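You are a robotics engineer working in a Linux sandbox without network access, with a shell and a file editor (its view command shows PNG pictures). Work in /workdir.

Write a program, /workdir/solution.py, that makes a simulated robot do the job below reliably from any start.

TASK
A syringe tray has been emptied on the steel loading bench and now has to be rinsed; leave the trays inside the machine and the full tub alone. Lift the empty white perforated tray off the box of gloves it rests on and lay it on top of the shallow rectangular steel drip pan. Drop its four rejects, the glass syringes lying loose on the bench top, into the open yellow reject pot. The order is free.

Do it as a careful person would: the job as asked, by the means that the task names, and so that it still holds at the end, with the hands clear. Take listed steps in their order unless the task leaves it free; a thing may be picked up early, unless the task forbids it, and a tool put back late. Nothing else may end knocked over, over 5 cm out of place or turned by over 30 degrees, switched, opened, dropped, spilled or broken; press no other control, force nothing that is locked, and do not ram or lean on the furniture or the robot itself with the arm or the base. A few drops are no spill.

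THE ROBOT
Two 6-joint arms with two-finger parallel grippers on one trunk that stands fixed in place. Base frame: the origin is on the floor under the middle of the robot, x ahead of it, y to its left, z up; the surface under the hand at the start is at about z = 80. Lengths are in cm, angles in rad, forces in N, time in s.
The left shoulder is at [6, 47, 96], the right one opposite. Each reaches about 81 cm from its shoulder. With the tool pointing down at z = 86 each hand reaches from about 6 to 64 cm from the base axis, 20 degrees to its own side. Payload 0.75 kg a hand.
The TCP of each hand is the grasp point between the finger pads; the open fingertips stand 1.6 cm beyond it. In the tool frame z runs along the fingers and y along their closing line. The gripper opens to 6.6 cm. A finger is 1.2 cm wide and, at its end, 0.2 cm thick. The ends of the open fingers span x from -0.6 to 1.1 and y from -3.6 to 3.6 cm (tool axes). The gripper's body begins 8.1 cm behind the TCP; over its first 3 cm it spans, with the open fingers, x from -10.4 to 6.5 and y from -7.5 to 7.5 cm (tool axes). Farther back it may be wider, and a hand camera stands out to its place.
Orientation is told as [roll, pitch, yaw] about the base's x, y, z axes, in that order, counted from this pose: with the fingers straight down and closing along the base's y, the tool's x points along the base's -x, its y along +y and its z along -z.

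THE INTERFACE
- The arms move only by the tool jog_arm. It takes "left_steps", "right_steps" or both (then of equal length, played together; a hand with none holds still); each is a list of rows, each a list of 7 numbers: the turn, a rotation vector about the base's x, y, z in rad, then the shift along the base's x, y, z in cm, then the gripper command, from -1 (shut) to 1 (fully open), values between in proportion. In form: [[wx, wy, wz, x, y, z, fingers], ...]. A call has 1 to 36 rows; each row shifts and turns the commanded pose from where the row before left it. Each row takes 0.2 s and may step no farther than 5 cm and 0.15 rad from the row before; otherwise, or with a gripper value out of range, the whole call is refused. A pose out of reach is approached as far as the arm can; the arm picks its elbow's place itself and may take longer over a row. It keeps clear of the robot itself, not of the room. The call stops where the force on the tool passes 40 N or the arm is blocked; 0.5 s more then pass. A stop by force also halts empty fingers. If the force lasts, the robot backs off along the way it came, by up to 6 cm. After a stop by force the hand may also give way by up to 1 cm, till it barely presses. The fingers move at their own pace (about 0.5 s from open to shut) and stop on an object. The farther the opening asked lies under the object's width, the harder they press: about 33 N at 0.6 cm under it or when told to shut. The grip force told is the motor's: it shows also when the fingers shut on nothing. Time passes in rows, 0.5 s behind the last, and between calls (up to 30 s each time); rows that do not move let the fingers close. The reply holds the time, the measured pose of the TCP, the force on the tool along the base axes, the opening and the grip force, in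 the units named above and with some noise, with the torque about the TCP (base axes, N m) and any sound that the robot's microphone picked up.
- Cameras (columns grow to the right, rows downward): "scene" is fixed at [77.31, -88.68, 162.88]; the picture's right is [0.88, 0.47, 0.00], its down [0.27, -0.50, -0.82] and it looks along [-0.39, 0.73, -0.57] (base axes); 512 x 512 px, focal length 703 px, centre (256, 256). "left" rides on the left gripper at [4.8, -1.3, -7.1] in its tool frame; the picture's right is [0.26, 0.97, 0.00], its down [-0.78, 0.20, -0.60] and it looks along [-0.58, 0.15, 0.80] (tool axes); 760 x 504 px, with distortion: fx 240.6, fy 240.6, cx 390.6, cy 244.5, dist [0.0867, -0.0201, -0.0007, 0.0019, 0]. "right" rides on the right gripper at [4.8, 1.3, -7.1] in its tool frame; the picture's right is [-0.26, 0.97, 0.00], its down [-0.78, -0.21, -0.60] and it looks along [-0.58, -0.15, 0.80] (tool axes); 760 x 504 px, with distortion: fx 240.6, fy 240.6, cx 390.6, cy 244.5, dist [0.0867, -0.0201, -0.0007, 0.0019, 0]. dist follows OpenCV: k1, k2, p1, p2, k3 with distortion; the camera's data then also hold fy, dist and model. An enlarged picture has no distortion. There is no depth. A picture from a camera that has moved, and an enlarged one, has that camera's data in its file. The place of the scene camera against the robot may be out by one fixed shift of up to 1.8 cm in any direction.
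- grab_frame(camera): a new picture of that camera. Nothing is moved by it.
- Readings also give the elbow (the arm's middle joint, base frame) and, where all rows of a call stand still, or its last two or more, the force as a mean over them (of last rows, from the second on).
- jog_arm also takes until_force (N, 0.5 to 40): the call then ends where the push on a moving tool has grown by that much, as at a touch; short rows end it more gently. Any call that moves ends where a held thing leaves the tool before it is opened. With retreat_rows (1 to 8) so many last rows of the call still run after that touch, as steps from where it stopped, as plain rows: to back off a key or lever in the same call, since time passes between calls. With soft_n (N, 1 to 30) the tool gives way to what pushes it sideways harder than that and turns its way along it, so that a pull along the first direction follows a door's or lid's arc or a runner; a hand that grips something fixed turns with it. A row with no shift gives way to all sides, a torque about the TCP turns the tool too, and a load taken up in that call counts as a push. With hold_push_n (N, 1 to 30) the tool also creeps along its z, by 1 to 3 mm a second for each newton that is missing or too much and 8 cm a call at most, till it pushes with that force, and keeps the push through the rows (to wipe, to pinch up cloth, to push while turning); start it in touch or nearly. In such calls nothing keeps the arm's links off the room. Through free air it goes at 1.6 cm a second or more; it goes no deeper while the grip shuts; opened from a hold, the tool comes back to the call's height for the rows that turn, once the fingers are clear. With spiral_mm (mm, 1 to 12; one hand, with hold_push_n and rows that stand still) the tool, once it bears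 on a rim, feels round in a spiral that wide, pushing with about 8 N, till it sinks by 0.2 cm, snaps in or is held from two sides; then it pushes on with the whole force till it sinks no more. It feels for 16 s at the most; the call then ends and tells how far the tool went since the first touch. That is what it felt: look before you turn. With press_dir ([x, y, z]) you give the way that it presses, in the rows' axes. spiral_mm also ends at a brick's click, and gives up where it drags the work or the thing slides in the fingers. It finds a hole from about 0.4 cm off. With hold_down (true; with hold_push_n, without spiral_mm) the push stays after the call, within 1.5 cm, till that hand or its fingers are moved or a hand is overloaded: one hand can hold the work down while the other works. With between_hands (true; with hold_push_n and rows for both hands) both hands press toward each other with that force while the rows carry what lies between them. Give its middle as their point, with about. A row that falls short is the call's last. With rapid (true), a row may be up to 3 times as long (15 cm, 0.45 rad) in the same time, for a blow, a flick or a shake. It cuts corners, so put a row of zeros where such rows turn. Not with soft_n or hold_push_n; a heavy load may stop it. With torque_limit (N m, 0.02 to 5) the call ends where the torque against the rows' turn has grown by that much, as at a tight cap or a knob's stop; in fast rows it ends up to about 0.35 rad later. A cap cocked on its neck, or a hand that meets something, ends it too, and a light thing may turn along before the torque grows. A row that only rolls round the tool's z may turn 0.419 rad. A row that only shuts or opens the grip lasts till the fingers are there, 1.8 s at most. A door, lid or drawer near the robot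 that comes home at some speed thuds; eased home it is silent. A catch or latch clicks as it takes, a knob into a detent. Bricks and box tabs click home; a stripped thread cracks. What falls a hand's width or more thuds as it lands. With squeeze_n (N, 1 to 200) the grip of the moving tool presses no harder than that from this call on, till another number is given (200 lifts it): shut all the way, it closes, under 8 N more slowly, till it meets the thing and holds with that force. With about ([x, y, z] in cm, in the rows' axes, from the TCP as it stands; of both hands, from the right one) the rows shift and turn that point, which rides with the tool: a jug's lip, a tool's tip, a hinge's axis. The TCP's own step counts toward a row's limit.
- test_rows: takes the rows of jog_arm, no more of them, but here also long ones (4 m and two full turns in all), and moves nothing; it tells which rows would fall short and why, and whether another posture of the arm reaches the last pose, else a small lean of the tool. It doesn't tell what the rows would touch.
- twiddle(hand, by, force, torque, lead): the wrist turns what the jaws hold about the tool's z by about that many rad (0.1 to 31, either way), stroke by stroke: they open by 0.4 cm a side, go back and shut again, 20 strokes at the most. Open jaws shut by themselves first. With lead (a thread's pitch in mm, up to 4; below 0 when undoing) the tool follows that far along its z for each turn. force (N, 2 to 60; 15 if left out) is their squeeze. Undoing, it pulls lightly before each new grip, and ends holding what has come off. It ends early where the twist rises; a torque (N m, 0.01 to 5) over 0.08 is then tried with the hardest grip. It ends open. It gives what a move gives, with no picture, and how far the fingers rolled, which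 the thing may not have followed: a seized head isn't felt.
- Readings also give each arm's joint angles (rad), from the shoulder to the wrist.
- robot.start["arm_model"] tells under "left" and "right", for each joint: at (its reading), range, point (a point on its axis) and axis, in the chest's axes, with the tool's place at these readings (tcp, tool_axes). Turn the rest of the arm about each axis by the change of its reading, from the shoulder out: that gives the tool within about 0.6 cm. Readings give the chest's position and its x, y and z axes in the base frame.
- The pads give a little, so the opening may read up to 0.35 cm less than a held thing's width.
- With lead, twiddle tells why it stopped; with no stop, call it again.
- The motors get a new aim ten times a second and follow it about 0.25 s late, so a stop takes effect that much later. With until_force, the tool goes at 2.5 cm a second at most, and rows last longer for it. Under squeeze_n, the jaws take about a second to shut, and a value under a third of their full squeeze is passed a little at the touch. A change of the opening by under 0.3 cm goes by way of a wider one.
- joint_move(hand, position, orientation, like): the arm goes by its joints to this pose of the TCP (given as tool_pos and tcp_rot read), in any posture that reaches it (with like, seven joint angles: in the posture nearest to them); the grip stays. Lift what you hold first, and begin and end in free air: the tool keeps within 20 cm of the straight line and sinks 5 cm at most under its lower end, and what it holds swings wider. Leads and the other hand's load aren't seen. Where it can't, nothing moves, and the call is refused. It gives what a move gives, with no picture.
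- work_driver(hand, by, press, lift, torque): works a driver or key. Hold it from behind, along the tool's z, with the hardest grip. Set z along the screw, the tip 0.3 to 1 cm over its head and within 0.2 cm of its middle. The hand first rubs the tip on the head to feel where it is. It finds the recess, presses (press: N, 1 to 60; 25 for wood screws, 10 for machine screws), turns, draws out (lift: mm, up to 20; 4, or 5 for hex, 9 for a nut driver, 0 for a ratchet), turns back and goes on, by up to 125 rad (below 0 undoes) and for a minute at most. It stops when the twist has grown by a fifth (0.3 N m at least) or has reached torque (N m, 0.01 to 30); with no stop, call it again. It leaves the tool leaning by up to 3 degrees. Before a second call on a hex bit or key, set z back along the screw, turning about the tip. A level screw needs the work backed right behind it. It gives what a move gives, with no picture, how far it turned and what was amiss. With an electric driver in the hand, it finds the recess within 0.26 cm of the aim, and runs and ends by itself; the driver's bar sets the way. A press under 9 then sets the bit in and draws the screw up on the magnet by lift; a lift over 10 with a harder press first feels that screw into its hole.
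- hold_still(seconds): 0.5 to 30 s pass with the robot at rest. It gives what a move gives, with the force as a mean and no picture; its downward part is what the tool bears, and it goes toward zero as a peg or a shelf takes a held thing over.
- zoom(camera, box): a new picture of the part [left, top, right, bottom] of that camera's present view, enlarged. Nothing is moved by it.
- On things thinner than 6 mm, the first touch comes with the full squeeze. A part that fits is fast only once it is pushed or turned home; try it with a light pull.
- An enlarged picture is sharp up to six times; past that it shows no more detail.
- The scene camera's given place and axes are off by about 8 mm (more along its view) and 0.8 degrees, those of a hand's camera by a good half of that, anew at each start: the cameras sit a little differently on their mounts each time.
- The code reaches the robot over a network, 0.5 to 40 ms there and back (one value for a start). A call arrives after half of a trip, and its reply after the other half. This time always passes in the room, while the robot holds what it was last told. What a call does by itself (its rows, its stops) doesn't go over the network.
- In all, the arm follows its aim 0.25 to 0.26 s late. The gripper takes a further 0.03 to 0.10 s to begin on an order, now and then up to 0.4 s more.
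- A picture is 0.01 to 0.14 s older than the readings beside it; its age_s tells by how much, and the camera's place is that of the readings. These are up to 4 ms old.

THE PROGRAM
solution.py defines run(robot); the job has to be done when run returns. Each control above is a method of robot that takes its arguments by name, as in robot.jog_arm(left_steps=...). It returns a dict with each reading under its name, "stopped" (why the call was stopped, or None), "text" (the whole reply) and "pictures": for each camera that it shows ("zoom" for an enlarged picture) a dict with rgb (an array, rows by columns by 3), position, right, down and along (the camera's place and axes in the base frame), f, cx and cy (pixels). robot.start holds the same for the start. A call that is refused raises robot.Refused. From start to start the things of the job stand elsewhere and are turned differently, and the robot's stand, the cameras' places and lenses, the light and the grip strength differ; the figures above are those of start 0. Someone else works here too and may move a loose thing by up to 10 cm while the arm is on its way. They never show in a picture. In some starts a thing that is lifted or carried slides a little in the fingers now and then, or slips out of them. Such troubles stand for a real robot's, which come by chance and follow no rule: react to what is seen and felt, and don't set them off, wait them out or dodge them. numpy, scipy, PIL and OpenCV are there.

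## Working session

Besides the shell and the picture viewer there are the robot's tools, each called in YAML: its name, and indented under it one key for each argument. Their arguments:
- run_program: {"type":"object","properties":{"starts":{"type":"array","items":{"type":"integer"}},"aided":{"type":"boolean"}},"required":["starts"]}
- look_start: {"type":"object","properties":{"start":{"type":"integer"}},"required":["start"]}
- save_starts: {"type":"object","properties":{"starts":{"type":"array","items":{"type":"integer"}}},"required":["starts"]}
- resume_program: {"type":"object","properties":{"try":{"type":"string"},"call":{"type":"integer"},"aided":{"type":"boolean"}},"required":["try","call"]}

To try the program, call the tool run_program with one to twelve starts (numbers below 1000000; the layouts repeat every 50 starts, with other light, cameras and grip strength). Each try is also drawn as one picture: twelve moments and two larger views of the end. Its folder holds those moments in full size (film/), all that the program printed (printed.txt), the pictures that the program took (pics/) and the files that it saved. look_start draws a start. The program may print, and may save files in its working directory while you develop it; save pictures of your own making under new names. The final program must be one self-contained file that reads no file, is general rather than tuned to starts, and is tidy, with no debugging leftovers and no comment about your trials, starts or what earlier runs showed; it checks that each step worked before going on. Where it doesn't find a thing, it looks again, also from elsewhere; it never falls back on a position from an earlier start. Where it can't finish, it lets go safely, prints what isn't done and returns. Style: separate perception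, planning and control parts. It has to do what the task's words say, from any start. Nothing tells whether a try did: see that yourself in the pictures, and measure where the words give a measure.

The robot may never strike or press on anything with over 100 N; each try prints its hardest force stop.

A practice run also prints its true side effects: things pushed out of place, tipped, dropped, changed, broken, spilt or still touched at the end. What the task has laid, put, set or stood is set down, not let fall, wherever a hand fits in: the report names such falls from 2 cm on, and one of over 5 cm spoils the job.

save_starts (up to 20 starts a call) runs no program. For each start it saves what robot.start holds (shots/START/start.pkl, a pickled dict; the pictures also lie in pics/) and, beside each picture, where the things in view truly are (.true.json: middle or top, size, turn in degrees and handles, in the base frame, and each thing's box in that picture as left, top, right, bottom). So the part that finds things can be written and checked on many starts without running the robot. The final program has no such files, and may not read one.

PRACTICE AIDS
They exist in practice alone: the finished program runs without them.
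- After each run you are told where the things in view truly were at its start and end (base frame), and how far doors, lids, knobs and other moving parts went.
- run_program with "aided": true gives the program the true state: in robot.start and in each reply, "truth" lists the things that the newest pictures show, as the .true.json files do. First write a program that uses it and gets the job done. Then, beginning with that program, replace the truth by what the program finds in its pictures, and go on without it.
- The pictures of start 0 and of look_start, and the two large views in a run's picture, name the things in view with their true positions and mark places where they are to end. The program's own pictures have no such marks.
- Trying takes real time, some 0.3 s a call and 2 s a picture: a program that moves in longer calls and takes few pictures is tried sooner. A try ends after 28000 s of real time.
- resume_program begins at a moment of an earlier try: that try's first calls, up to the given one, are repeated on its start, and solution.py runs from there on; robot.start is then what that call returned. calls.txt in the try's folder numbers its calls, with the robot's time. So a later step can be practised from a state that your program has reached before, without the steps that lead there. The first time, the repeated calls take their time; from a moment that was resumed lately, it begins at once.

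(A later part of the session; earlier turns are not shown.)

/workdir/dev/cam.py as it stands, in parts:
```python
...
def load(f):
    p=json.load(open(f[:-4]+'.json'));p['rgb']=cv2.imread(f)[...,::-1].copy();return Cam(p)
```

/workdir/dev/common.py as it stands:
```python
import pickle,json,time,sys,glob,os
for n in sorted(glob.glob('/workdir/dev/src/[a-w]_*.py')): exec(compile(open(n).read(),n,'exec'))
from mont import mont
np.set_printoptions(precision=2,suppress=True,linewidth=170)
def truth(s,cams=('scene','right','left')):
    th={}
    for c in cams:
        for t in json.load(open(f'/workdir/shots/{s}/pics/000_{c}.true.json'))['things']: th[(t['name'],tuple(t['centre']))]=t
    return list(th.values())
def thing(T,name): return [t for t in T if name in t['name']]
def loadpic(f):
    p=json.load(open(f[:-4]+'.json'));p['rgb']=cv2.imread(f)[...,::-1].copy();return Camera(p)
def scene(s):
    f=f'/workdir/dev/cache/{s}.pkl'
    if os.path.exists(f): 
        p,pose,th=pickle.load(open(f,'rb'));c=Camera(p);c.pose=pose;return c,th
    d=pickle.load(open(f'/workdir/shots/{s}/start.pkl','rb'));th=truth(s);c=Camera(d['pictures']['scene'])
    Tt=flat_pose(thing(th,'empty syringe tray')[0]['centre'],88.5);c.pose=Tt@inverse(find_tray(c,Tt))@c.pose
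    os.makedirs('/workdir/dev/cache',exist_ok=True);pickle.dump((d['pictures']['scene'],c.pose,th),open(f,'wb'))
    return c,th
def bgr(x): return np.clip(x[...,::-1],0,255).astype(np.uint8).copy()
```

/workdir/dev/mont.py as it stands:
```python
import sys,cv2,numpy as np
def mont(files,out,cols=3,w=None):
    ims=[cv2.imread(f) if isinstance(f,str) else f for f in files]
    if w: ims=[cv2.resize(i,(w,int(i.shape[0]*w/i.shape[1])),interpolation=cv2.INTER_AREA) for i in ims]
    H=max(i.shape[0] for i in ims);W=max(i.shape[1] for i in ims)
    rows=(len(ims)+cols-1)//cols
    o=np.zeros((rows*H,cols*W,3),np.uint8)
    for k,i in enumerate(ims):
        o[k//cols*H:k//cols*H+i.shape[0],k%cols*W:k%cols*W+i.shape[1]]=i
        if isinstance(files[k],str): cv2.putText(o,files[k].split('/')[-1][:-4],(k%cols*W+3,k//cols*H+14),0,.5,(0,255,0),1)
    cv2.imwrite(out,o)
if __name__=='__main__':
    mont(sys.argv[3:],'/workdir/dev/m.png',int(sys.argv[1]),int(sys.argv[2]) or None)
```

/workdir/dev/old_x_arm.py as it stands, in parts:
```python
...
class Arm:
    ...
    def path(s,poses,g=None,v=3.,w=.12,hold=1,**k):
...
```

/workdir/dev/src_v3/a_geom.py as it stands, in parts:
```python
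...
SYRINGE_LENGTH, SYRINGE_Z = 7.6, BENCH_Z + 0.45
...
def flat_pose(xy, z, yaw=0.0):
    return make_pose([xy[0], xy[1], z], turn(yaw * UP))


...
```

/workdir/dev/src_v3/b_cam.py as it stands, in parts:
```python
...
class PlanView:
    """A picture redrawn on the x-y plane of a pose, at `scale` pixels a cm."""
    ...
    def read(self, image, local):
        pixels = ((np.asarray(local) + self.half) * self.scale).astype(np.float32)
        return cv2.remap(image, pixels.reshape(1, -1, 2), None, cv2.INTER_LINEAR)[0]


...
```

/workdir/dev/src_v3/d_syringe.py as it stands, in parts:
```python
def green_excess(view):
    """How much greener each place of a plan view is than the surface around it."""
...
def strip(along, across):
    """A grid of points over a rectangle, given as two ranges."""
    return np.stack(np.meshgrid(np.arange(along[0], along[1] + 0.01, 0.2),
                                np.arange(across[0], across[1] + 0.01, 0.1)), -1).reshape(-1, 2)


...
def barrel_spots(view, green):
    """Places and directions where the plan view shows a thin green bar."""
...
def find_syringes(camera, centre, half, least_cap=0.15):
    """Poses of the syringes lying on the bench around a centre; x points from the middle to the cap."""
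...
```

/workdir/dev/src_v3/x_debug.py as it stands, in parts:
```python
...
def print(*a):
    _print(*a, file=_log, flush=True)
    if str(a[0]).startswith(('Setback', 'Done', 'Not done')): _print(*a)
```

View /workdir/dev/m.png

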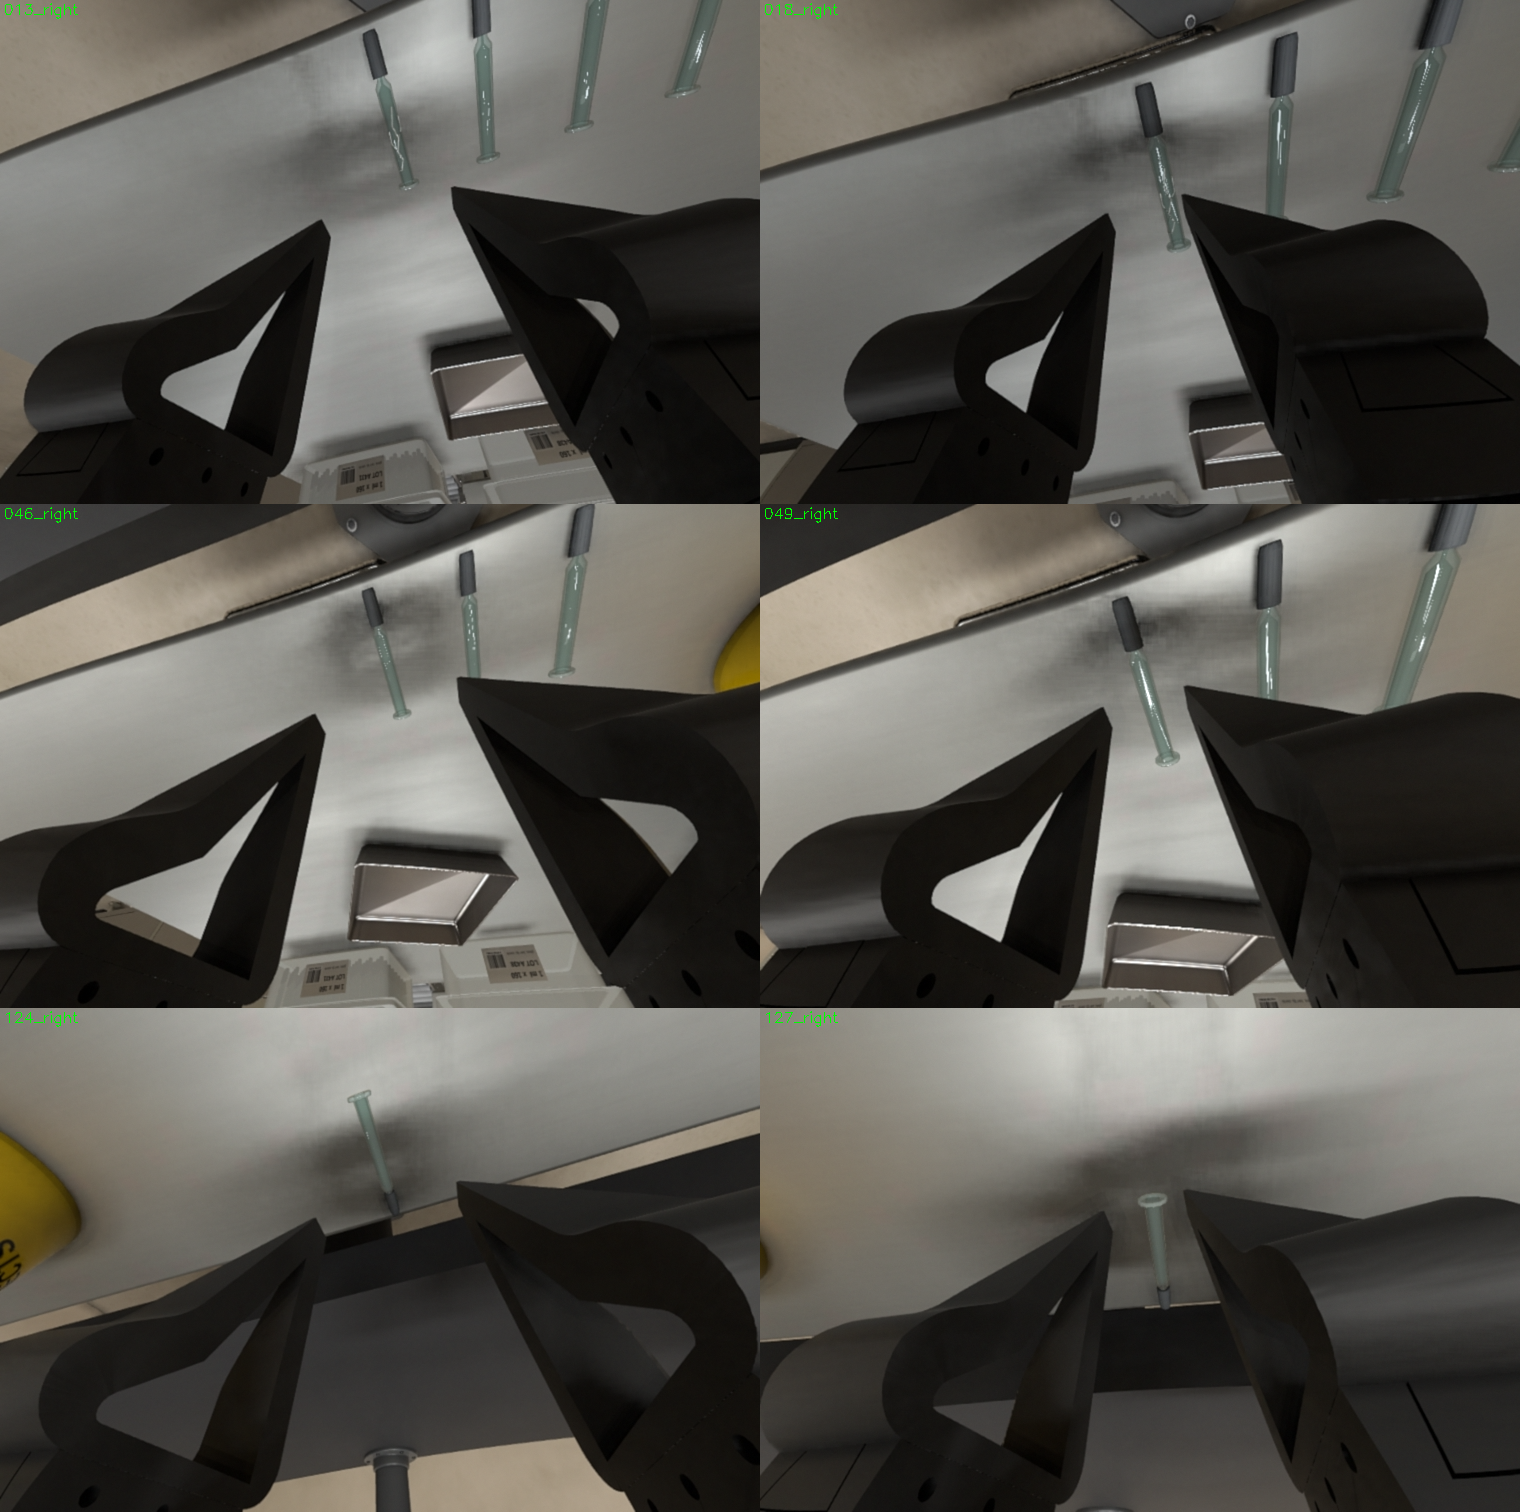

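```bash
cd /workdir/dev; cat > t17.py <<'EOF'
from common import *
ims=[]
for f,c in (('017_start1031/pics/018_right',(31.5,-19.5)),('017_start1026/pics/049_right',(25.5,-13)),('017_start1026/pics/124_right',(25.5,-13)),('017_start1026/pics/127_right',(25.5,-13))):
    cam=loadpic(f'/workdir/runs/{f}.png')
    view = PlanView(cam, flat_pose(c, SYRINGE_Z), 8, 8)
    green = green_excess(view)
    print(f,[ (s.round(2)) for s in barrel_spots(view,green)])
    r=find_syringes(cam,np.array(c),8,0.04)
    ims+= [cv2.resize(bgr(view.rgb),None,fx=3,fy=3), cv2.resize(cv2.cvtColor(np.clip(green*2000+60,0,255).astype(np.uint8),cv2.COLOR_GRAY2BGR),None,fx=3,fy=3)]
mont(ims,'m.png',4)
EOF
python3 t17.py
```

```text
017_start1031/pics/018_right []
017_start1026/pics/049_right [array([2.26, 0.07, 0.13])]
017_start1026/pics/124_right [array([2.76, 0.26, 0.13])]
      syr [ 25.39 -12.9 ] 182 0.023 0.35
017_start1026/pics/127_right []
```

View /workdir/dev/m.png

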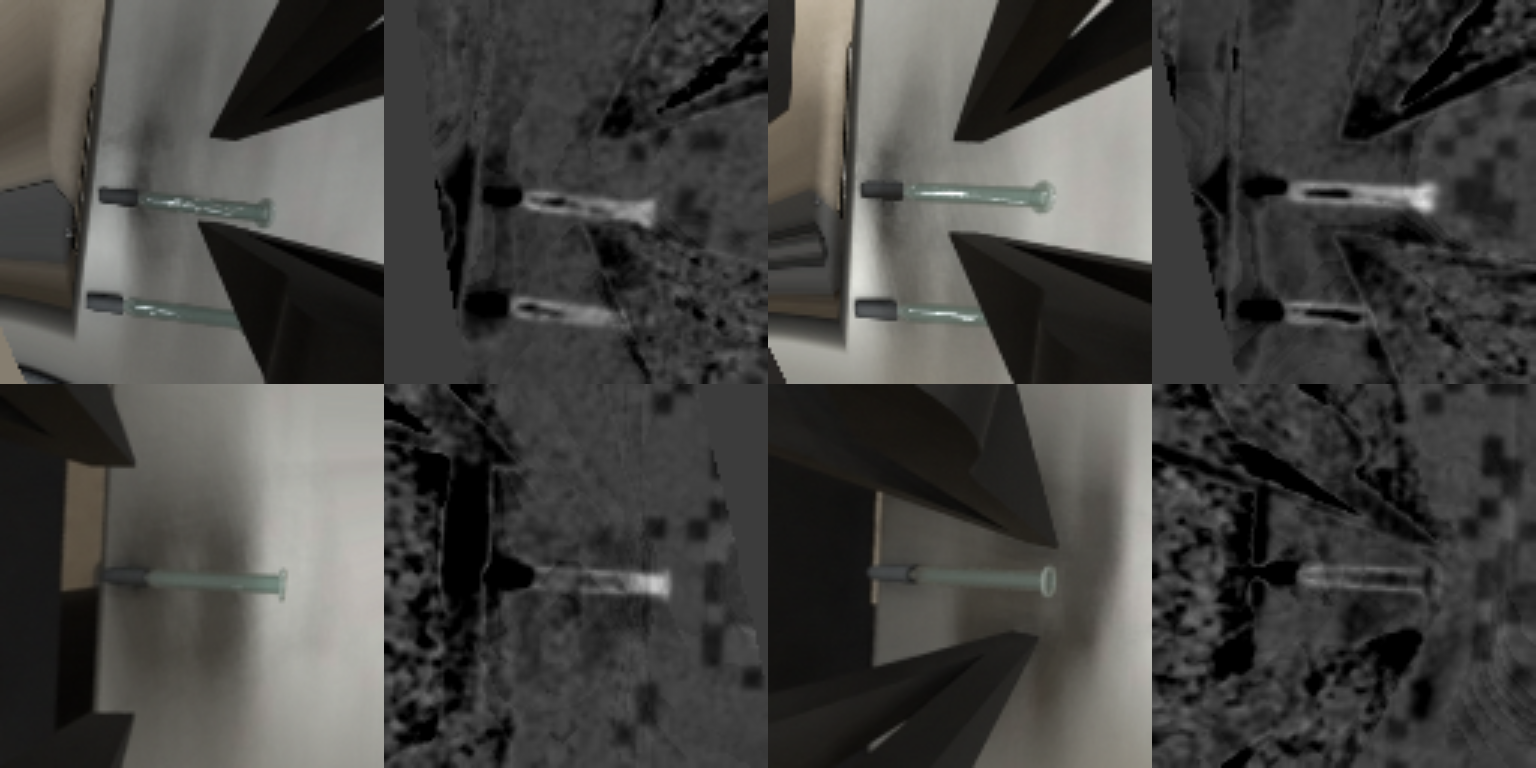

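```bash
cd /workdir/runs; ls 017_start6 017_start6/film; for d in 014_start6 016_start6 017_start6; do echo == $d; cat $d/printed.txt | cut -c1-200| head -20; done; n=$(grep -n "tray plan" 017_start6/log.txt | head -1 | cut -d: -f1); sed -n "$n,+75p" 017_start6/log.txt | cut -c1-210
```

```text
017_start6:
calls.txt
film
film.png
log.txt
pics
printed.txt
solution.py

017_start6/film:
00_0s.png
01_28s.png
02_66s.png
03_101s.png
04_142s.png
05_182s.png
06_222s.png
07_253s.png
08_273s.png
09_295s.png
10_315s.png
11_337s.png
== 014_start6
Done.
== 016_start6
Setback: the right hand's camera does not see the tray
Setback: the right hand's camera does not see the tray
Setback: the right hand's camera does not see the tray
Setback: the right hand's camera does not see the tray
Not done: the tray does not lie on the drip pan
== 017_start6
Setback: the right arm was held up: stopped in row 1 (right hand): the held thing left the tool; the commanded pose is now the measured one
Setback: the tray is not between the fingers
Setback: the left arm was held up: stopped in row 5 (left hand): the force on the tool passed its limit at 46 N (the readings are from after the stop); the commanded pose is now the measured one
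Setback: the left arm was held up: stopped in row 5 (left hand): the force on the tool passed its limit at 40 N (the readings are from after the stop); the commanded pose is now the measured one
Setback: the left arm was held up: stopped in row 5 (left hand): the force on the tool passed its limit at 40 N (the readings are from after the stop); the commanded pose is now the measured one
Setback: the left arm was held up: stopped in row 5 (left hand): the force on the tool passed its limit at 40 N (the readings are from after the stop); the commanded pose is now the measured one
Setback: the left arm was held up: stopped in row 6 (left hand): the force on the tool passed its limit at 47 N (the readings are from after the stop); the commanded pose is now the measured one
Not done: the tray does not lie on the drip pan.
   tray plan right
   r t=194.5 n=0 joint_move p=[ 46.42 -59.5  124.27] w=6.59 gf=0.0 F=[0. 0. 6.] q=[-0.3  -0.4   2.2  -0.01 -0.49  0.  ] 
   r t=199.9 n=24  p=[41.89  1.62 94.13] w=6.59 gf=0.0 F=[ -7. -12.   4.] q=[ 0.98  0.5   1.84  0.29 -0.55  1.35] 
      scene tray (array([55.69, 17.43, 88.49]), array([-0. , -0. , -0.5]))
      pot (array([30.87, 13.82, 91.7 ]), array([0., 0., 0.]))
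      hand tray (array([60.04, 16.26, 86.03]), array([ 1. ,  4.5, -3.1]))
      err [-4.25  0.48  1.32] [-0.99 -4.46  2.62]
   r t=202.8 n=8  p=[45.96  2.28 86.37] w=6.59 gf=0.1 F=[-8. -9.  8.] q=[ 0.92  0.74  1.69  0.19 -0.62  1.51] 
   r t=203.7 n=2  p=[46.45  1.94 86.48] w=6.59 gf=0.1 F=[-4. -4.  6.] q=[ 0.91  0.74  1.69  0.16 -0.62  1.53] 
   r t=205.2 n=5  p=[49.12  5.02 85.88] w=6.59 gf=0.0 F=[-11. -13.   6.] q=[ 0.91  0.85  1.48  0.2  -0.52  1.5 ] 
   r t=206.6 n=4  p=[51.16  7.11 86.16] w=6.59 gf=0.0 F=[-12. -14.   5.] q=[ 0.9   0.92  1.31  0.22 -0.41  1.46] 
   r t=208.4 n=4 {'squeeze_n': 200} p=[51.52  7.37 87.36] w=2.15 gf=32.9 F=[2. 3. 4.] q=[ 0.9   0.91  1.3   0.21 -0.43  1.46] 
      scene tray (array([55.84, 17.6 , 88.61]), array([-1.6,  0. , -0.5]))
      tip [ 1.07  0.61 -0.02] 1.1695279645452468
   r t=210.0 n=3  p=[51.35  7.28 86.62] w=6.6 gf=0.1 F=[2. 1. 2.] q=[ 0.9   0.92  1.3   0.2  -0.41  1.47] 
   r t=211.1 n=3  p=[50.56  6.07 84.98] w=6.6 gf=0.0 F=[14. 15. -3.] q=[ 0.9   0.91  1.37  0.22 -0.45  1.46] 
   r t=212.3 n=3  p=[49.81  6.37 84.98] w=6.6 gf=0.1 F=[12. 12. -8.] q=[ 0.92  0.9   1.38  0.25 -0.45  1.44] 
   r t=213.4 n=3  p=[49.73  6.54 85.31] w=6.6 gf=0.0 F=[ 2.  5. -9.] q=[ 0.91  0.9   1.38  0.2  -0.45  1.48] 
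   r t=214.3 n=2  p=[50.05  6.54 86.07] w=6.6 gf=0.0 F=[ 2.  3. -9.] q=[ 0.91  0.89  1.38  0.23 -0.45  1.46] 
   r t=215.9 n=4 {'squeeze_n': 200} p=[50.32  6.83 88.1 ] w=1.92 gf=32.3 F=[-3. -4. -3.] q=[ 0.91  0.86  1.37  0.22 -0.46  1.46] 
      scene tray (array([55.9 , 17.86, 88.88]), array([-3.8,  0.2, -0.9]))
      tip [-0.06 -0.33  0.02] -0.2875478889203204
   r t=219.4 n=13  p=[51.45  7.54 95.37] w=1.76 gf=33.1 F=[ -1.  -0. -11.] q=[ 0.9   0.79  1.32  0.21 -0.46  1.47] 
      scene tray (array([56.98, 18.78, 95.29]), array([-7.1,  2.5, -0.4]))
      err [-2.96  1.74  0.54] [-6.31 -4.26  2.54] tip [-0.66 -0.93  0.15]
   r t=221.7 n=6  p=[ 50.88   6.47 103.98] w=0.0 gf=25.1 F=[14. 16. -4.] q=[ 0.9   0.66  1.37  0.21 -0.52  1.52] 
   r t=222.4 n=3  p=[ 50.75   6.53 103.93] w=0.0 gf=25.2 F=[-5. -5. -0.] q=[ 0.9   0.66  1.37  0.21 -0.52  1.52] ['stopped in row 1 (right hand): the held thing left the tool; the commanded pose is now the meas
Setback: the right arm was held up: stopped in row 1 (right hand): the held thing left the tool; the commanded pose is now the measured one
   r t=223.9 n=3  p=[ 50.76   6.53 103.87] w=6.63 gf=0.1 F=[-4. -2. -2.] q=[ 0.9   0.66  1.37  0.2  -0.52  1.52] 
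Setback: the tray is not between the fingers
   r t=230.0 n=27  p=[ 47.09 -59.64 125.59] w=6.63 gf=0.0 F=[12. -3.  2.] q=[-0.33 -0.39  2.14 -0.16 -0.43  0.15] 
      tray (array([55.1 , 30.07, 86.29]), array([-19.7,   1.5,   7.3]))
      pan (array([ 53.13, -14.9 ,  82.8 ]), array([ 0.,  0., 10.]))
      pot (array([30.87, 13.82, 91.7 ]), array([0., 0., 0.]))
      pinch left 4.0 11.3 True
   tray plan left
   l t=235.4 n=0 joint_move p=[ 46.48  59.37 124.11] w=6.62 gf=0.1 F=[-4. -1.  4.] q=[-0.3  -0.4   2.2  -0.02 -0.49  0.02] 
   l t=243.1 n=35  p=[39.54 45.14 88.17] w=6.62 gf=0.1 F=[3. 0. 5.] q=[-0.54  0.36  2.54 -1.4  -1.29  2.06] 
      scene tray (array([55.09, 30.07, 86.29]), array([-19.8,   1.4,   7.3]))
      pot (array([30.88, 13.8 , 91.7 ]), array([0., 0., 0.]))
      hand tray (array([57.46, 33.92, 87.21]), array([-23.6,   2.6,  13.3]))
      err [-1.19 -2.18 -0.71] [ 3.85 -1.98 -5.71]
   l t=245.2 n=6  p=[40.88 45.2  86.33] w=6.62 gf=0.2 F=[-3. -1.  4.] q=[-0.49  0.46  2.56 -1.2  -1.32  1.98] ['stops so far: 1, the hardest at 46 N', 'stopped in row 5 (left hand): the force on the tool passed
Setback: the left arm was held up: stopped in row 5 (left hand): the force on the tool passed its limit at 46 N (the readings are from after the stop); the commanded pose is now the measured one
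   l t=252.8 n=35  p=[ 47.1  59.9 123. ] w=6.62 gf=0.0 F=[ 4.  3. -7.] q=[-0.31 -0.37  2.2  -0.04 -0.49  0.02] ['stops so far: 1, the hardest at 46 N']
      tray (array([55.1 , 30.07, 86.29]), array([-19.7,   1.5,   7.3]))
      pan (array([ 53.13, -14.9 ,  82.8 ]), array([ 0.,  0., 10.]))
      pot (array([30.87, 13.82, 91.7 ]), array([0., 0., 0.]))
      pinch left 4.0 11.3 True
   tray plan left
   l t=263.2 n=35  p=[39.16 44.9  89.64] w=6.62 gf=0.1 F=[5. 0. 7.] q=[-0.54  0.29  2.58 -1.37 -1.28  2.1 ] ['stops so far: 1, the hardest at 46 N']
      scene tray (array([55.1 , 30.07, 86.29]), array([-19.8,   1.4,   7.3]))
      pot (array([30.87, 13.81, 91.7 ]), array([0., 0., 0.]))
      hand tray (array([57.33, 33.79, 87.28]), array([-23.8,   2.5,  13.1]))
      err [-1.15 -2.16 -0.72] [ 4.03 -1.84 -5.61]
   l t=265.7 n=6  p=[40.64 44.74 86.3 ] w=6.62 gf=0.1 F=[-2. -1.  4.] q=[-0.47  0.46  2.59 -1.14 -1.33  1.97] ['stops so far: 2, the hardest at 46 N', 'stopped in row 5 (left hand): the force on the tool passed
Setback: the left arm was held up: stopped in row 5 (left hand): the force on the tool passed its limit at 40 N (the readings are from after the stop); the commanded pose is now the measured one
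   l t=273.1 n=34  p=[ 47.14  59.84 122.97] w=6.62 gf=0.1 F=[  2.   0. -10.] q=[-0.31 -0.37  2.2  -0.03 -0.48  0.01] ['stops so far: 2, the hardest at 46 N']
      tray (array([55.1 , 30.07, 86.29]), array([-19.7,   1.5,   7.3]))
      pan (array([ 53.13, -14.9 ,  82.8 ]), array([ 0.,  0., 10.]))
      pot (array([30.88, 13.82, 91.7 ]), array([0., 0., 0.]))
      pinch left 4.0 11.3 True
   tray plan left
   l t=284.9 n=36  p=[39.09 44.86 89.73] w=6.62 gf=0.1 F=[5. 1. 6.] q=[-0.54  0.28  2.59 -1.37 -1.28  2.09] ['stops so far: 2, the hardest at 46 N']
      scene tray (array([55.09, 30.07, 86.29]), array([-19.8,   1.4,   7.3]))
      pot (array([30.87, 13.8 , 91.7 ]), array([0., 0., 0.]))
      hand tray (array([57.32, 33.8 , 87.29]), array([-23.8,   2.5,  13.2]))
      err [-1.14 -2.16 -0.74] [ 4.02 -1.88 -5.64]
   l t=287.2 n=6  p=[40.47 44.34 86.25] w=6.62 gf=0.1 F=[ 0. -2. -1.] q=[-0.46  0.46  2.59 -1.15 -1.32  1.96] ['stops so far: 3, the hardest at 46 N', 'stopped in row 5 (left hand): the force on the tool passed
Setback: the left arm was held up: stopped in row 5 (left hand): the force on the tool passed its limit at 40 N (the readings are from after the stop); the commanded pose is now the measured one
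   l t=294.7 n=34  p=[ 47.07  59.87 122.89] w=6.62 gf=0.1 F=[ 3.  3. -9.] q=[-0.3  -0.38  2.2  -0.   -0.47 -0.01] ['stops so far: 3, the hardest at 46 N']
      tray (array([55.1 , 30.07, 86.29]), array([-19.7,   1.5,   7.3]))
      pan (array([ 53.13, -14.9 ,  82.8 ]), array([ 0.,  0., 10.]))
      pot (array([30.86, 13.82, 91.7 ]), array([0., 0., 0.]))
      pinch left 4.0 11.3 True
   tray plan left
```

```bash
cd /workdir/dev; ls ../shots | sort -n | tr '\n' ' '; cat > dist.py <<'EOF'
import sys,glob,re,json,os
import numpy as np
np.set_printoptions(precision=1,suppress=True,linewidth=200)
def nums(l): return [float(x) for x in re.findall(r'-?\d+\.?\d*(?:e-?\d+)?',l)]
for d in sorted(sum([glob.glob(f'/workdir/runs/{a}_start*') for a in sys.argv[1:]],[]),key=lambda d:(d.split('/')[-1][:3],int(d.split('start')[1]))):
    if not os.path.exists(d+'/log.txt'): continue
    L=open(d+'/log.txt').read().split('\n')
    s=int(d.split('start')[1])%50
    def series(tag,end=None):
        return np.array([nums(l)[:2] for l in L[:end] if l.strip().startswith(tag+' (')]).reshape(-1,2)
    lift=next((i for i,l in enumerate(L) if 'squeeze_n\': 200' in l),None)
    pot,pan=series('pot'),series('pan')
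    tray=np.vstack([series('tray',lift),series('scene tray',lift)])
    takes=np.array([nums(l)[:2] for l in L if l.startswith('   take')])
    T=[]
    for c in ('scene','right','left'):
        f=f'/workdir/shots/{s}/pics/000_{c}.true.json'
        if os.path.exists(f): T+=[tuple(t['centre'][:2]) for t in json.load(open(f))['things'] if 'syringe' in t['name'] and 'tray' not in t['name'] and t['centre'][2]<82]
    T=np.array(sorted(set(T),key=lambda p:p[1]))
    takes=takes[np.argsort(takes[:,1])]
    print(d.split('/')[-1],'pot',np.ptp(pot,axis=0) if len(pot) else None,'pan',np.ptp(pan,axis=0) if len(pan) else None,'tray',np.ptp(tray[1:],axis=0) if len(tray)>1 else None,'syr',(takes-T).ravel() if takes.shape==T.shape else (len(takes),len(T)))
EOF
python3 dist.py 013 014 016 017
```

```text
0 1 2 3 4 5 6 7 8 9 10 11 12 13 14 15 16 17 18 19 20 21 22 23 24 25 26 27 28 29 30 31 32 33 34 35 36 37 38 39 014_start5 pot [0.1 0.1] pan [0. 0.] tray [0. 0.] syr [ 0.2  2.4 -0.1  2.2 -0.3  2.3 -0.5  2.4]
014_start6 pot [0.1 0.1] pan [0. 0.] tray [0. 0.] syr [-3.3  0.7 -3.2  0.7 -3.1  0.6 -2.9  0.1]
014_start7 pot [0.1 0.1] pan [0. 0.] tray [0. 0.] syr [-0.7  1.6 -0.7  1.8 -1.1  1.5 -1.2  1.6]
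014_start8 pot [0.2 0.2] pan [0. 0.] tray [0. 0.] syr [0.5 1.  0.5 0.9 0.3 0.8 0.2 0.7]
014_start9 pot [0.1 0.2] pan [0. 0.] tray [0. 0.] syr [ 1.   0.3  0.9  0.1  0.8 -0.1  0.6 -0.3]
014_start10 pot [0.  0.1] pan [0. 0.] tray [0. 0.] syr [-1.6 -1.3 -0.5 -1.3 -0.7 -1.3 -0.5 -1.1]
014_start11 pot [0.2 0.1] pan [0.2 0.1] tray [0.1 0.1] syr (5, 4)
014_start12 pot [0.1 0.1] pan [0. 0.] tray [0. 0.] syr [ 0.4  0.1  0.4 -0.1  0.2 -0.2  0.2 -0.4]
016_start6 pot [0.1 0.1] pan [0. 0.] tray [0. 0.] syr [-3.3  0.7 -3.2  0.8 -3.1  0.6 -3.4  0.1]
016_start7 pot [0.1 0.2] pan [0. 0.] tray [0. 0.] syr [-0.7  1.6 -0.8  1.7 -0.9  1.8 -1.1  1.6]
016_start11 pot [0.2 0.1] pan [0.2 0.1] tray [0. 0.] syr (5, 4)
016_start13 pot [0.2 0.2] pan [0. 0.] tray [0. 0.] syr [1.3 0.6 1.7 0.6 1.8 0.5 1.9 0.4]
016_start14 pot [0.2 0.1] pan [0. 0.] tray [0. 0.] syr [ 0.9  0.6  1.1  0.5 -1.2 -1.2  1.2  0.2]
016_start15 pot [0.1 0.1] pan [0.1 0. ] tray [0. 0.] syr [-2.   0.2 -1.6  0.2 -1.7  0.1 -1.6 -0.3]
016_start16 pot [0.4 0.2] pan [0. 0.] tray [0. 0.] syr (5, 4)
016_start17 pot [0.2 0.1] pan [0. 0.] tray [0. 0.] syr [1.1 1.2 0.8 1.1 0.6 1.  0.4 0.9]
016_start18 pot [0.1 0.2] pan [0.1 0. ] tray [0. 0.] syr (6, 4)
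016_start19 pot [0.1 0.2] pan [0. 0.] tray [0. 0.] syr [-0.4 -0.   1.3 -1.2  1.3 -1.2  1.4 -1.3]
016_start20 pot [0.5 0.4] pan [0. 0.] tray [0. 0.] syr [-0.4  1.4 -0.3  1.5 -0.3  1.4 -0.4  1.2]
016_start21 pot [0.3 0.3] pan [0. 0.] tray [0. 0.] syr (7, 4)
017_start6 pot [0.1 0.1] pan [0. 0.] tray [0. 0.] syr [-3.3  0.8 -3.3  0.7 -3.   0.5 -2.9  0.1]
017_start1022 pot [0.2 0.2] pan [0. 0.] tray [0. 0.] syr [-1.1  0.7 -1.   0.7 -1.   0.8 -1.   0.7]
017_start1023 pot [0.1 0.1] pan [0. 0.] tray [0. 0.] syr [ 0.1  0.2  0.4 -0.4  0.5 -0.2  0.  -0.5]
017_start1024 pot [0.1 0.1] pan [0. 0.] tray [0. 0.] syr [-0.8 -0.9 -0.8 -0.9 -1.5 -1.  -2.  -1.1]
017_start1025 pot [0.5 0.4] pan [0. 0.] tray [0. 0.] syr [-0.8  2.2 -1.   2.3 -1.   2.3 -1.1  2.5]
017_start1026 pot [0.1 0.1] pan [0. 0.] tray [0. 0.] syr (6, 4)
017_start1027 pot [0.1 0.2] pan [0. 0.] tray [0. 0.] syr [-2.  -0.3 -1.6 -0.5 -1.1  0.1 -1.1 -0.7]
017_start1028 pot [0.6 0.3] pan [0. 0.] tray [0. 0.] syr [-1.2  0.2 -1.1  0.3 -1.2  0.2 -1.2 -0. ]
017_start1029 pot [0.3 0.2] pan [0.3 0.1] tray [0. 0.] syr [-3.4 -0.1 -3.1 -0.2 -2.8 -0.2 -2.  -0.1]
017_start1030 pot [0.3 0.2] pan [0. 0.] tray [0. 0.] syr [-1.2  1.1 -1.2  1.3 -1.3  1.2 -1.4  1.2]
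017_start1031 pot [0.1 0.1] pan [0. 0.] tray [0. 0.] syr (8, 4)
017_start1032 pot [0.2 0.2] pan [0. 0.] tray [0. 0.] syr (8, 4)
```

```bash
cd /workdir/runs; cat 017_start1022/printed.txt | cut -c1-200; n=$(grep -n "tray plan" 017_start1022/log.txt | head -1 | cut -d: -f1); sed -n "$n,+110p" 017_start1022/log.txt | cut -c1-190
```

```text
Setback: the pan is nowhere to be seen
Setback: the pan is nowhere to be seen
Setback: the pan is nowhere to be seen
Setback: the pan is nowhere to be seen
Setback: the pan is nowhere to be seen
Setback: the pan is nowhere to be seen
Setback: the pan is nowhere to be seen
Not done: the tray does not lie on the drip pan.
   tray plan left
   l t=194.5 n=0 joint_move p=[ 46.39  59.57 124.3 ] w=6.59 gf=0.1 F=[-2. -0.  6.] q=[-0.3  -0.4   2.2  -0.   -0.49  0.  ] 
   l t=202.3 n=36  p=[37.75 39.51 95.21] w=6.59 gf=0.1 F=[ 1. -2.  6.] q=[-0.36  0.    2.65 -1.35 -1.21  2.05] 
      scene tray (array([51.27, 23.95, 88.51]), array([-0. , -0. , -0.6]))
      pot (array([32.55,  9.12, 91.7 ]), array([0., 0., 0.]))
      hand tray (array([51.84, 23.65, 88.02]), array([-1.6,  3.8,  1.8]))
      err [-0.36  0.7  -0.01] [ 1.53 -3.78 -2.4 ]
   l t=204.9 n=7  p=[38.06 38.62 87.38] w=6.59 gf=0.0 F=[-6. -1. 10.] q=[-0.3   0.37  2.66 -1.16 -1.28  1.77] 
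   l t=205.8 n=2  p=[38.38 38.57 87.44] w=6.59 gf=0.0 F=[-6. -1.  1.] q=[-0.3   0.37  2.64 -1.17 -1.28  1.77] 
   l t=207.3 n=5  p=[41.19 35.3  87.74] w=6.59 gf=0.1 F=[-9.  1.  7.] q=[-0.12  0.38  2.57 -1.   -1.24  1.79] 
   l t=208.7 n=4  p=[42.99 33.13 87.57] w=6.59 gf=0.2 F=[-9.  1.  6.] q=[-0.02  0.39  2.51 -0.92 -1.19  1.82] 
   l t=210.2 n=4 {'squeeze_n': 200} p=[43.17 33.05 87.84] w=2.15 gf=33.3 F=[-7.  1.  8.] q=[-0.02  0.4   2.51 -0.92 -1.2   1.83] 
      scene tray (array([51.35, 23.88, 88.65]), array([ 1.8, -0. , -0.8]))
      tip [-0.64 -0.14 -0.  ] -0.30784612173940423
   l t=213.7 n=13  p=[43.28 32.96 97.89] w=1.83 gf=33.0 F=[  3.   0. -14.] q=[-0.03  0.1   2.52 -0.95 -1.19  2.07] 
      scene tray (array([51.51, 23.71, 97.94]), array([ 1.4,  5.8, -0.7]))
      err [-0.11  0.39  0.19] [ 2.23 -0.41 -2.11] tip None
   l t=215.5 n=5  p=[ 43.03  33.07 102.51] w=1.83 gf=32.8 F=[  1.  -2. -11.] q=[-0.04 -0.02  2.51 -0.96 -1.18  2.13] 
      scene tray (array([ 51.16,  23.86, 103.6 ]), array([ 0.2,  0.6, -0.8]))
      err [-0.15  0.44  0.26] [ 2.44 -0.39 -1.93] tip None
   l t=220.2 n=14  p=[ 41.9    9.44 103.85] w=1.83 gf=33.0 F=[-10.  10.   0.] q=[ 0.8   0.18  2.2  -0.02 -0.85  1.59] 
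      scene tray (array([ 50.  ,   0.58, 105.84]), array([-0.5, -1.8,  0.6]))
      err [-0.38  0.57  0.69] [ 1.73 -0.38 -1.25] tip None
   r t=222.4 n=0 joint_move p=[ 46.4  -59.62 124.32] w=6.59 gf=0.1 F=[0. 0. 7.] q=[-0.3  -0.4   2.2  -0.01 -0.49  0.  ] 
   r t=229.0 n=30  p=[ 36.33 -14.91 112.12] w=6.59 gf=0.0 F=[-1. -1.  4.] q=[ 0.78 -0.26  2.34 -0.13 -0.53  1.66] 
      scene tray (array([ 50.05,   0.47, 105.87]), array([-0.5, -1.7,  0.6]))
      pot None
      hand tray (array([ 48.54,   0.82, 106.48]), array([-0.3, -3.4,  3.2]))
      err [ 0.92  0.33 -0.28] [-0.09  1.53 -2.57]
   r t=231.2 n=6  p=[ 35.77 -15.   104.78] w=6.59 gf=0.1 F=[0. 2. 9.] q=[ 0.76 -0.07  2.48 -0.19 -0.88  1.65] 
   r t=232.8 n=5  p=[ 38.37 -12.11 104.54] w=6.59 gf=0.0 F=[-9. -9.  1.] q=[ 0.76  0.04  2.34 -0.2  -0.84  1.66] 
   r t=234.3 n=5  p=[ 40.58  -9.76 104.78] w=6.59 gf=0.1 F=[ -8. -10.   1.] q=[ 0.77  0.12  2.22 -0.17 -0.81  1.65] 
   r t=236.0 n=4 {'squeeze_n': 200} p=[ 40.67  -9.71 104.81] w=1.81 gf=33.4 F=[-7. -9.  2.] q=[ 0.78  0.12  2.22 -0.17 -0.81  1.64] 
      scene tray (array([ 50.1 ,   0.44, 105.54]), array([ 0.4, -0.9,  0.8]))
      tip [-0.66 -0.75 -0.02] -1.002295508556308
   r t=237.7 n=3  p=[ 40.63  -9.63 104.8 ] w=6.61 gf=0.0 F=[-8. -7.  2.] q=[ 0.78  0.12  2.22 -0.17 -0.81  1.64] 
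   r t=238.6 n=2  p=[ 41.18  -9.11 104.8 ] w=6.61 gf=0.1 F=[-10.  -9.   1.] q=[ 0.77  0.14  2.19 -0.18 -0.81  1.65] 
   r t=240.3 n=4 {'squeeze_n': 200} p=[ 41.28  -9.09 104.77] w=1.74 gf=32.6 F=[-6. -8.  1.] q=[ 0.78  0.14  2.19 -0.16 -0.8   1.64] 
      scene tray (array([ 50.24,   0.58, 105.19]), array([0.4, 0.8, 1.6]))
      tip [-0.44  0.84  0.01] 0.36169577200594505
   l t=242.3 n=4  p=[ 42.01   9.26 103.85] w=6.61 gf=0.0 F=[-3.  4.  4.] q=[ 0.81  0.18  2.19 -0.01 -0.84  1.58] 
   l t=244.2 n=7  p=[ 36.95  14.87 103.02] w=6.61 gf=0.1 F=[ 10. -11.  -5.] q=[ 0.8   0.01  2.47 -0.02 -0.94  1.59] 
   l t=250.4 n=28  p=[ 46.84  59.9  124.19] w=6.61 gf=0.1 F=[ 2.  1. -9.] q=[-0.35 -0.39  2.18 -0.19 -0.46  0.19] 
      scene tray (array([ 50.27,   0.7 , 104.84]), array([-1.1,  1.2,  1.6]))
      err [ 0.78 -0.06 -0.46] [-0.59  4.21 -1.07] tip [-0.72  0.44  0.01]
      rest (array([ 44.68, -12.21,  84.7 ]), array([ 0.,  0., 20.]))
   r t=255.2 n=19  p=[ 39.62 -23.15  98.82] w=1.73 gf=32.8 F=[13.  4. -2.] q=[ 0.19  0.1   2.38 -1.21 -1.13  2.17] 
      scene tray (array([ 45.39, -11.39,  97.28]), array([-8.5,  5.9, 19.2]))
      err [ 0.99  0.02 -0.2 ] [-1.44  2.44 -2.3 ] tip [-0.82  0.26  0.02]
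      pan under tray None
      pan under tray None
   r t=259.9 n=11  p=[ 40.92 -39.64 109.65] w=1.73 gf=33.1 F=[12. -2. -4.] q=[-0.35 -0.21  2.42 -1.33 -1.33  2.42] 
      scene tray (array([ 49.79, -30.58, 110.79]), array([-0.1, -1.2, -0. ]))
      err [ 0.47 -0.47  0.04] [-0.35  2.32 -2.14] tip [-0.7   0.43 -0.02]
      pan None
      pan None
   l t=265.2 n=0 joint_move p=[ 42.29  58.31 105.62] w=6.61 gf=0.1 F=[5. 2. 5.] q=[-0.3  -0.39  2.2   0.    0.49 -0.  ] 
   l t=270.7 n=24  p=[ 26.06  10.22 103.67] w=6.61 gf=0.1 F=[-9. 15. -7.] q=[1.04 0.24 1.33 0.07 1.62 1.04] 
      pan None
   l t=274.8 n=10  p=[ 25.95  25.49 103.55] w=6.61 gf=0.1 F=[ 11. -11.   4.] q=[ 0.78 -0.16  1.83  0.06  1.55  0.77] 
      pan None
   l t=280.7 n=21  p=[ 39.92  10.32 107.34] w=6.61 gf=0.0 F=[-18.  20. -13.] q=[0.82 0.56 0.7  0.01 1.86 0.83] 
      pan None
   l t=285.1 n=12  p=[ 42.3   27.65 106.03] w=6.61 gf=0.0 F=[ 17. -10.   7.] q=[0.49 0.2  1.32 0.   1.66 0.48] 
      pan None
Setback: the pan is nowhere to be seen
      scene tray (array([ 49.59, -30.54, 110.7 ]), array([-0.4, -1. , -0.1]))
      err [ 0.46 -0.44  0.05] [-0.67  2.43 -1.99] tip [-0.69  0.42 -0.01]
      rest (array([ 44.68, -12.21,  84.7 ]), array([ 0.,  0., 20.]))
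   r t=290.8 n=11  p=[ 39.11 -23.27  99.54] w=1.7 gf=32.7 F=[-11.  -4.   2.] q=[ 0.19  0.07  2.38 -1.25 -1.13  2.2 ] 
      scene tray (array([ 44.68, -11.37,  97.94]), array([-9.3,  5.7, 20.3]))
      err [ 1.02  0.09 -0.15] [-1.83  2.38 -2.07] tip [-0.81  0.24  0.01]
      pan under tray None
      pan under tray None
   r t=295.3 n=10  p=[ 41.43 -39.5  108.53] w=1.7 gf=33.7 F=[15. -2. -5.] q=[-0.33 -0.18  2.43 -1.31 -1.31  2.4 ] 
      scene tray (array([ 50.38, -30.51, 109.4 ]), array([-0.2,  0.2, -0.5]))
      err [ 0.45 -0.47 -0.02] [-0.79  2.46 -1.98] tip [-0.7   0.41  0.  ]
      pan None
   l t=301.8 n=21  p=[ 42.2   58.36 106.34] w=6.61 gf=0.0 F=[12.  4.  4.] q=[-0.33 -0.4   2.19  0.08  0.52 -0.09] 
      pan None
   l t=308.7 n=24  p=[ 25.78  10.26 104.37] w=6.61 gf=0.1 F=[-8. 14. -8.] q=[1.05 0.23 1.33 0.04 1.62 1.05] 
      pan None
   l t=312.8 n=10  p=[ 26.16  25.65 103.87] w=6.61 gf=0.0 F=[ 10. -11.   6.] q=[ 0.77 -0.16  1.82  0.06  1.56  0.78] 
      pan None
   l t=318.9 n=21  p=[ 39.76  10.18 107.06] w=6.61 gf=0.0 F=[-16.  17. -10.] q=[0.83 0.56 0.71 0.   1.86 0.83] 
      pan None
   l t=323.1 n=12  p=[ 42.35  27.65 106.09] w=6.61 gf=0.2 F=[13. -8.  2.] q=[0.48 0.19 1.32 0.01 1.65 0.48] 
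      pan None
Setback: the pan is nowhere to be seen
      scene tray (array([ 50.1 , -30.45, 109.53]), array([-0.3,  0. , -0.4]))
      err [ 0.47 -0.47  0.01] [-0.96  2.45 -1.85] tip [-0.69  0.42 -0.  ]
      rest (array([ 44.68, -12.21,  84.7 ]), array([ 0.,  0., 20.]))
   r t=328.9 n=10  p=[ 39.3  -23.08  99.48] w=1.7 gf=32.1 F=[-10.  -5.   2.] q=[ 0.19  0.08  2.37 -1.25 -1.13  2.21] 
      scene tray (array([ 44.79, -11.17,  97.85]), array([-9.3,  6. , 20.6]))
      err [ 1.    0.07 -0.14] [-2.    2.35 -2.03] tip [-0.83  0.24  0.02]
      pan under tray None
      pan under tray None
   r t=333.7 n=11  p=[ 41.28 -39.54 108.68] w=1.7 gf=32.7 F=[14. -2. -5.] q=[-0.34 -0.19  2.43 -1.3  -1.31  2.4 ] 
      scene tray (array([ 50.27, -30.62, 109.62]), array([-0.1,  0.1, -0.8]))
      err [ 0.44 -0.48  0.02] [-0.92  2.5  -1.79] tip [-0.68  0.42 -0.  ]
      pan None
   l t=340.4 n=21  p=[ 42.25  58.4  106.25] w=6.61 gf=0.2 F=[12.  3.  5.] q=[-0.33 -0.4   2.18  0.08  0.52 -0.09] 
      pan None
   l t=347.3 n=24  p=[ 25.65   9.98 104.45] w=6.61 gf=0.2 F=[-8. 16. -8.] q=[1.06 0.23 1.32 0.04 1.64 1.06] 
      pan None
   l t=351.5 n=10  p=[ 26.11  25.88 103.83] w=6.61 gf=0.2 F=[ 10. -10.   6.] q=[ 0.76 -0.16  1.83  0.07  1.56  0.76] 
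      pan None
   l t=357.9 n=21  p=[ 39.96  10.21 107.1 ] w=6.61 gf=0.1 F=[-18.  20. -14.] q=[0.83 0.57 0.7  0.   1.86 0.82] 
      pan None
   l t=362.4 n=12  p=[ 42.18  27.54 106.1 ] w=6.61 gf=0.1 F=[ 17. -10.   7.] q=[0.49 0.2  1.31 0.   1.66 0.48] 
      pan None
```

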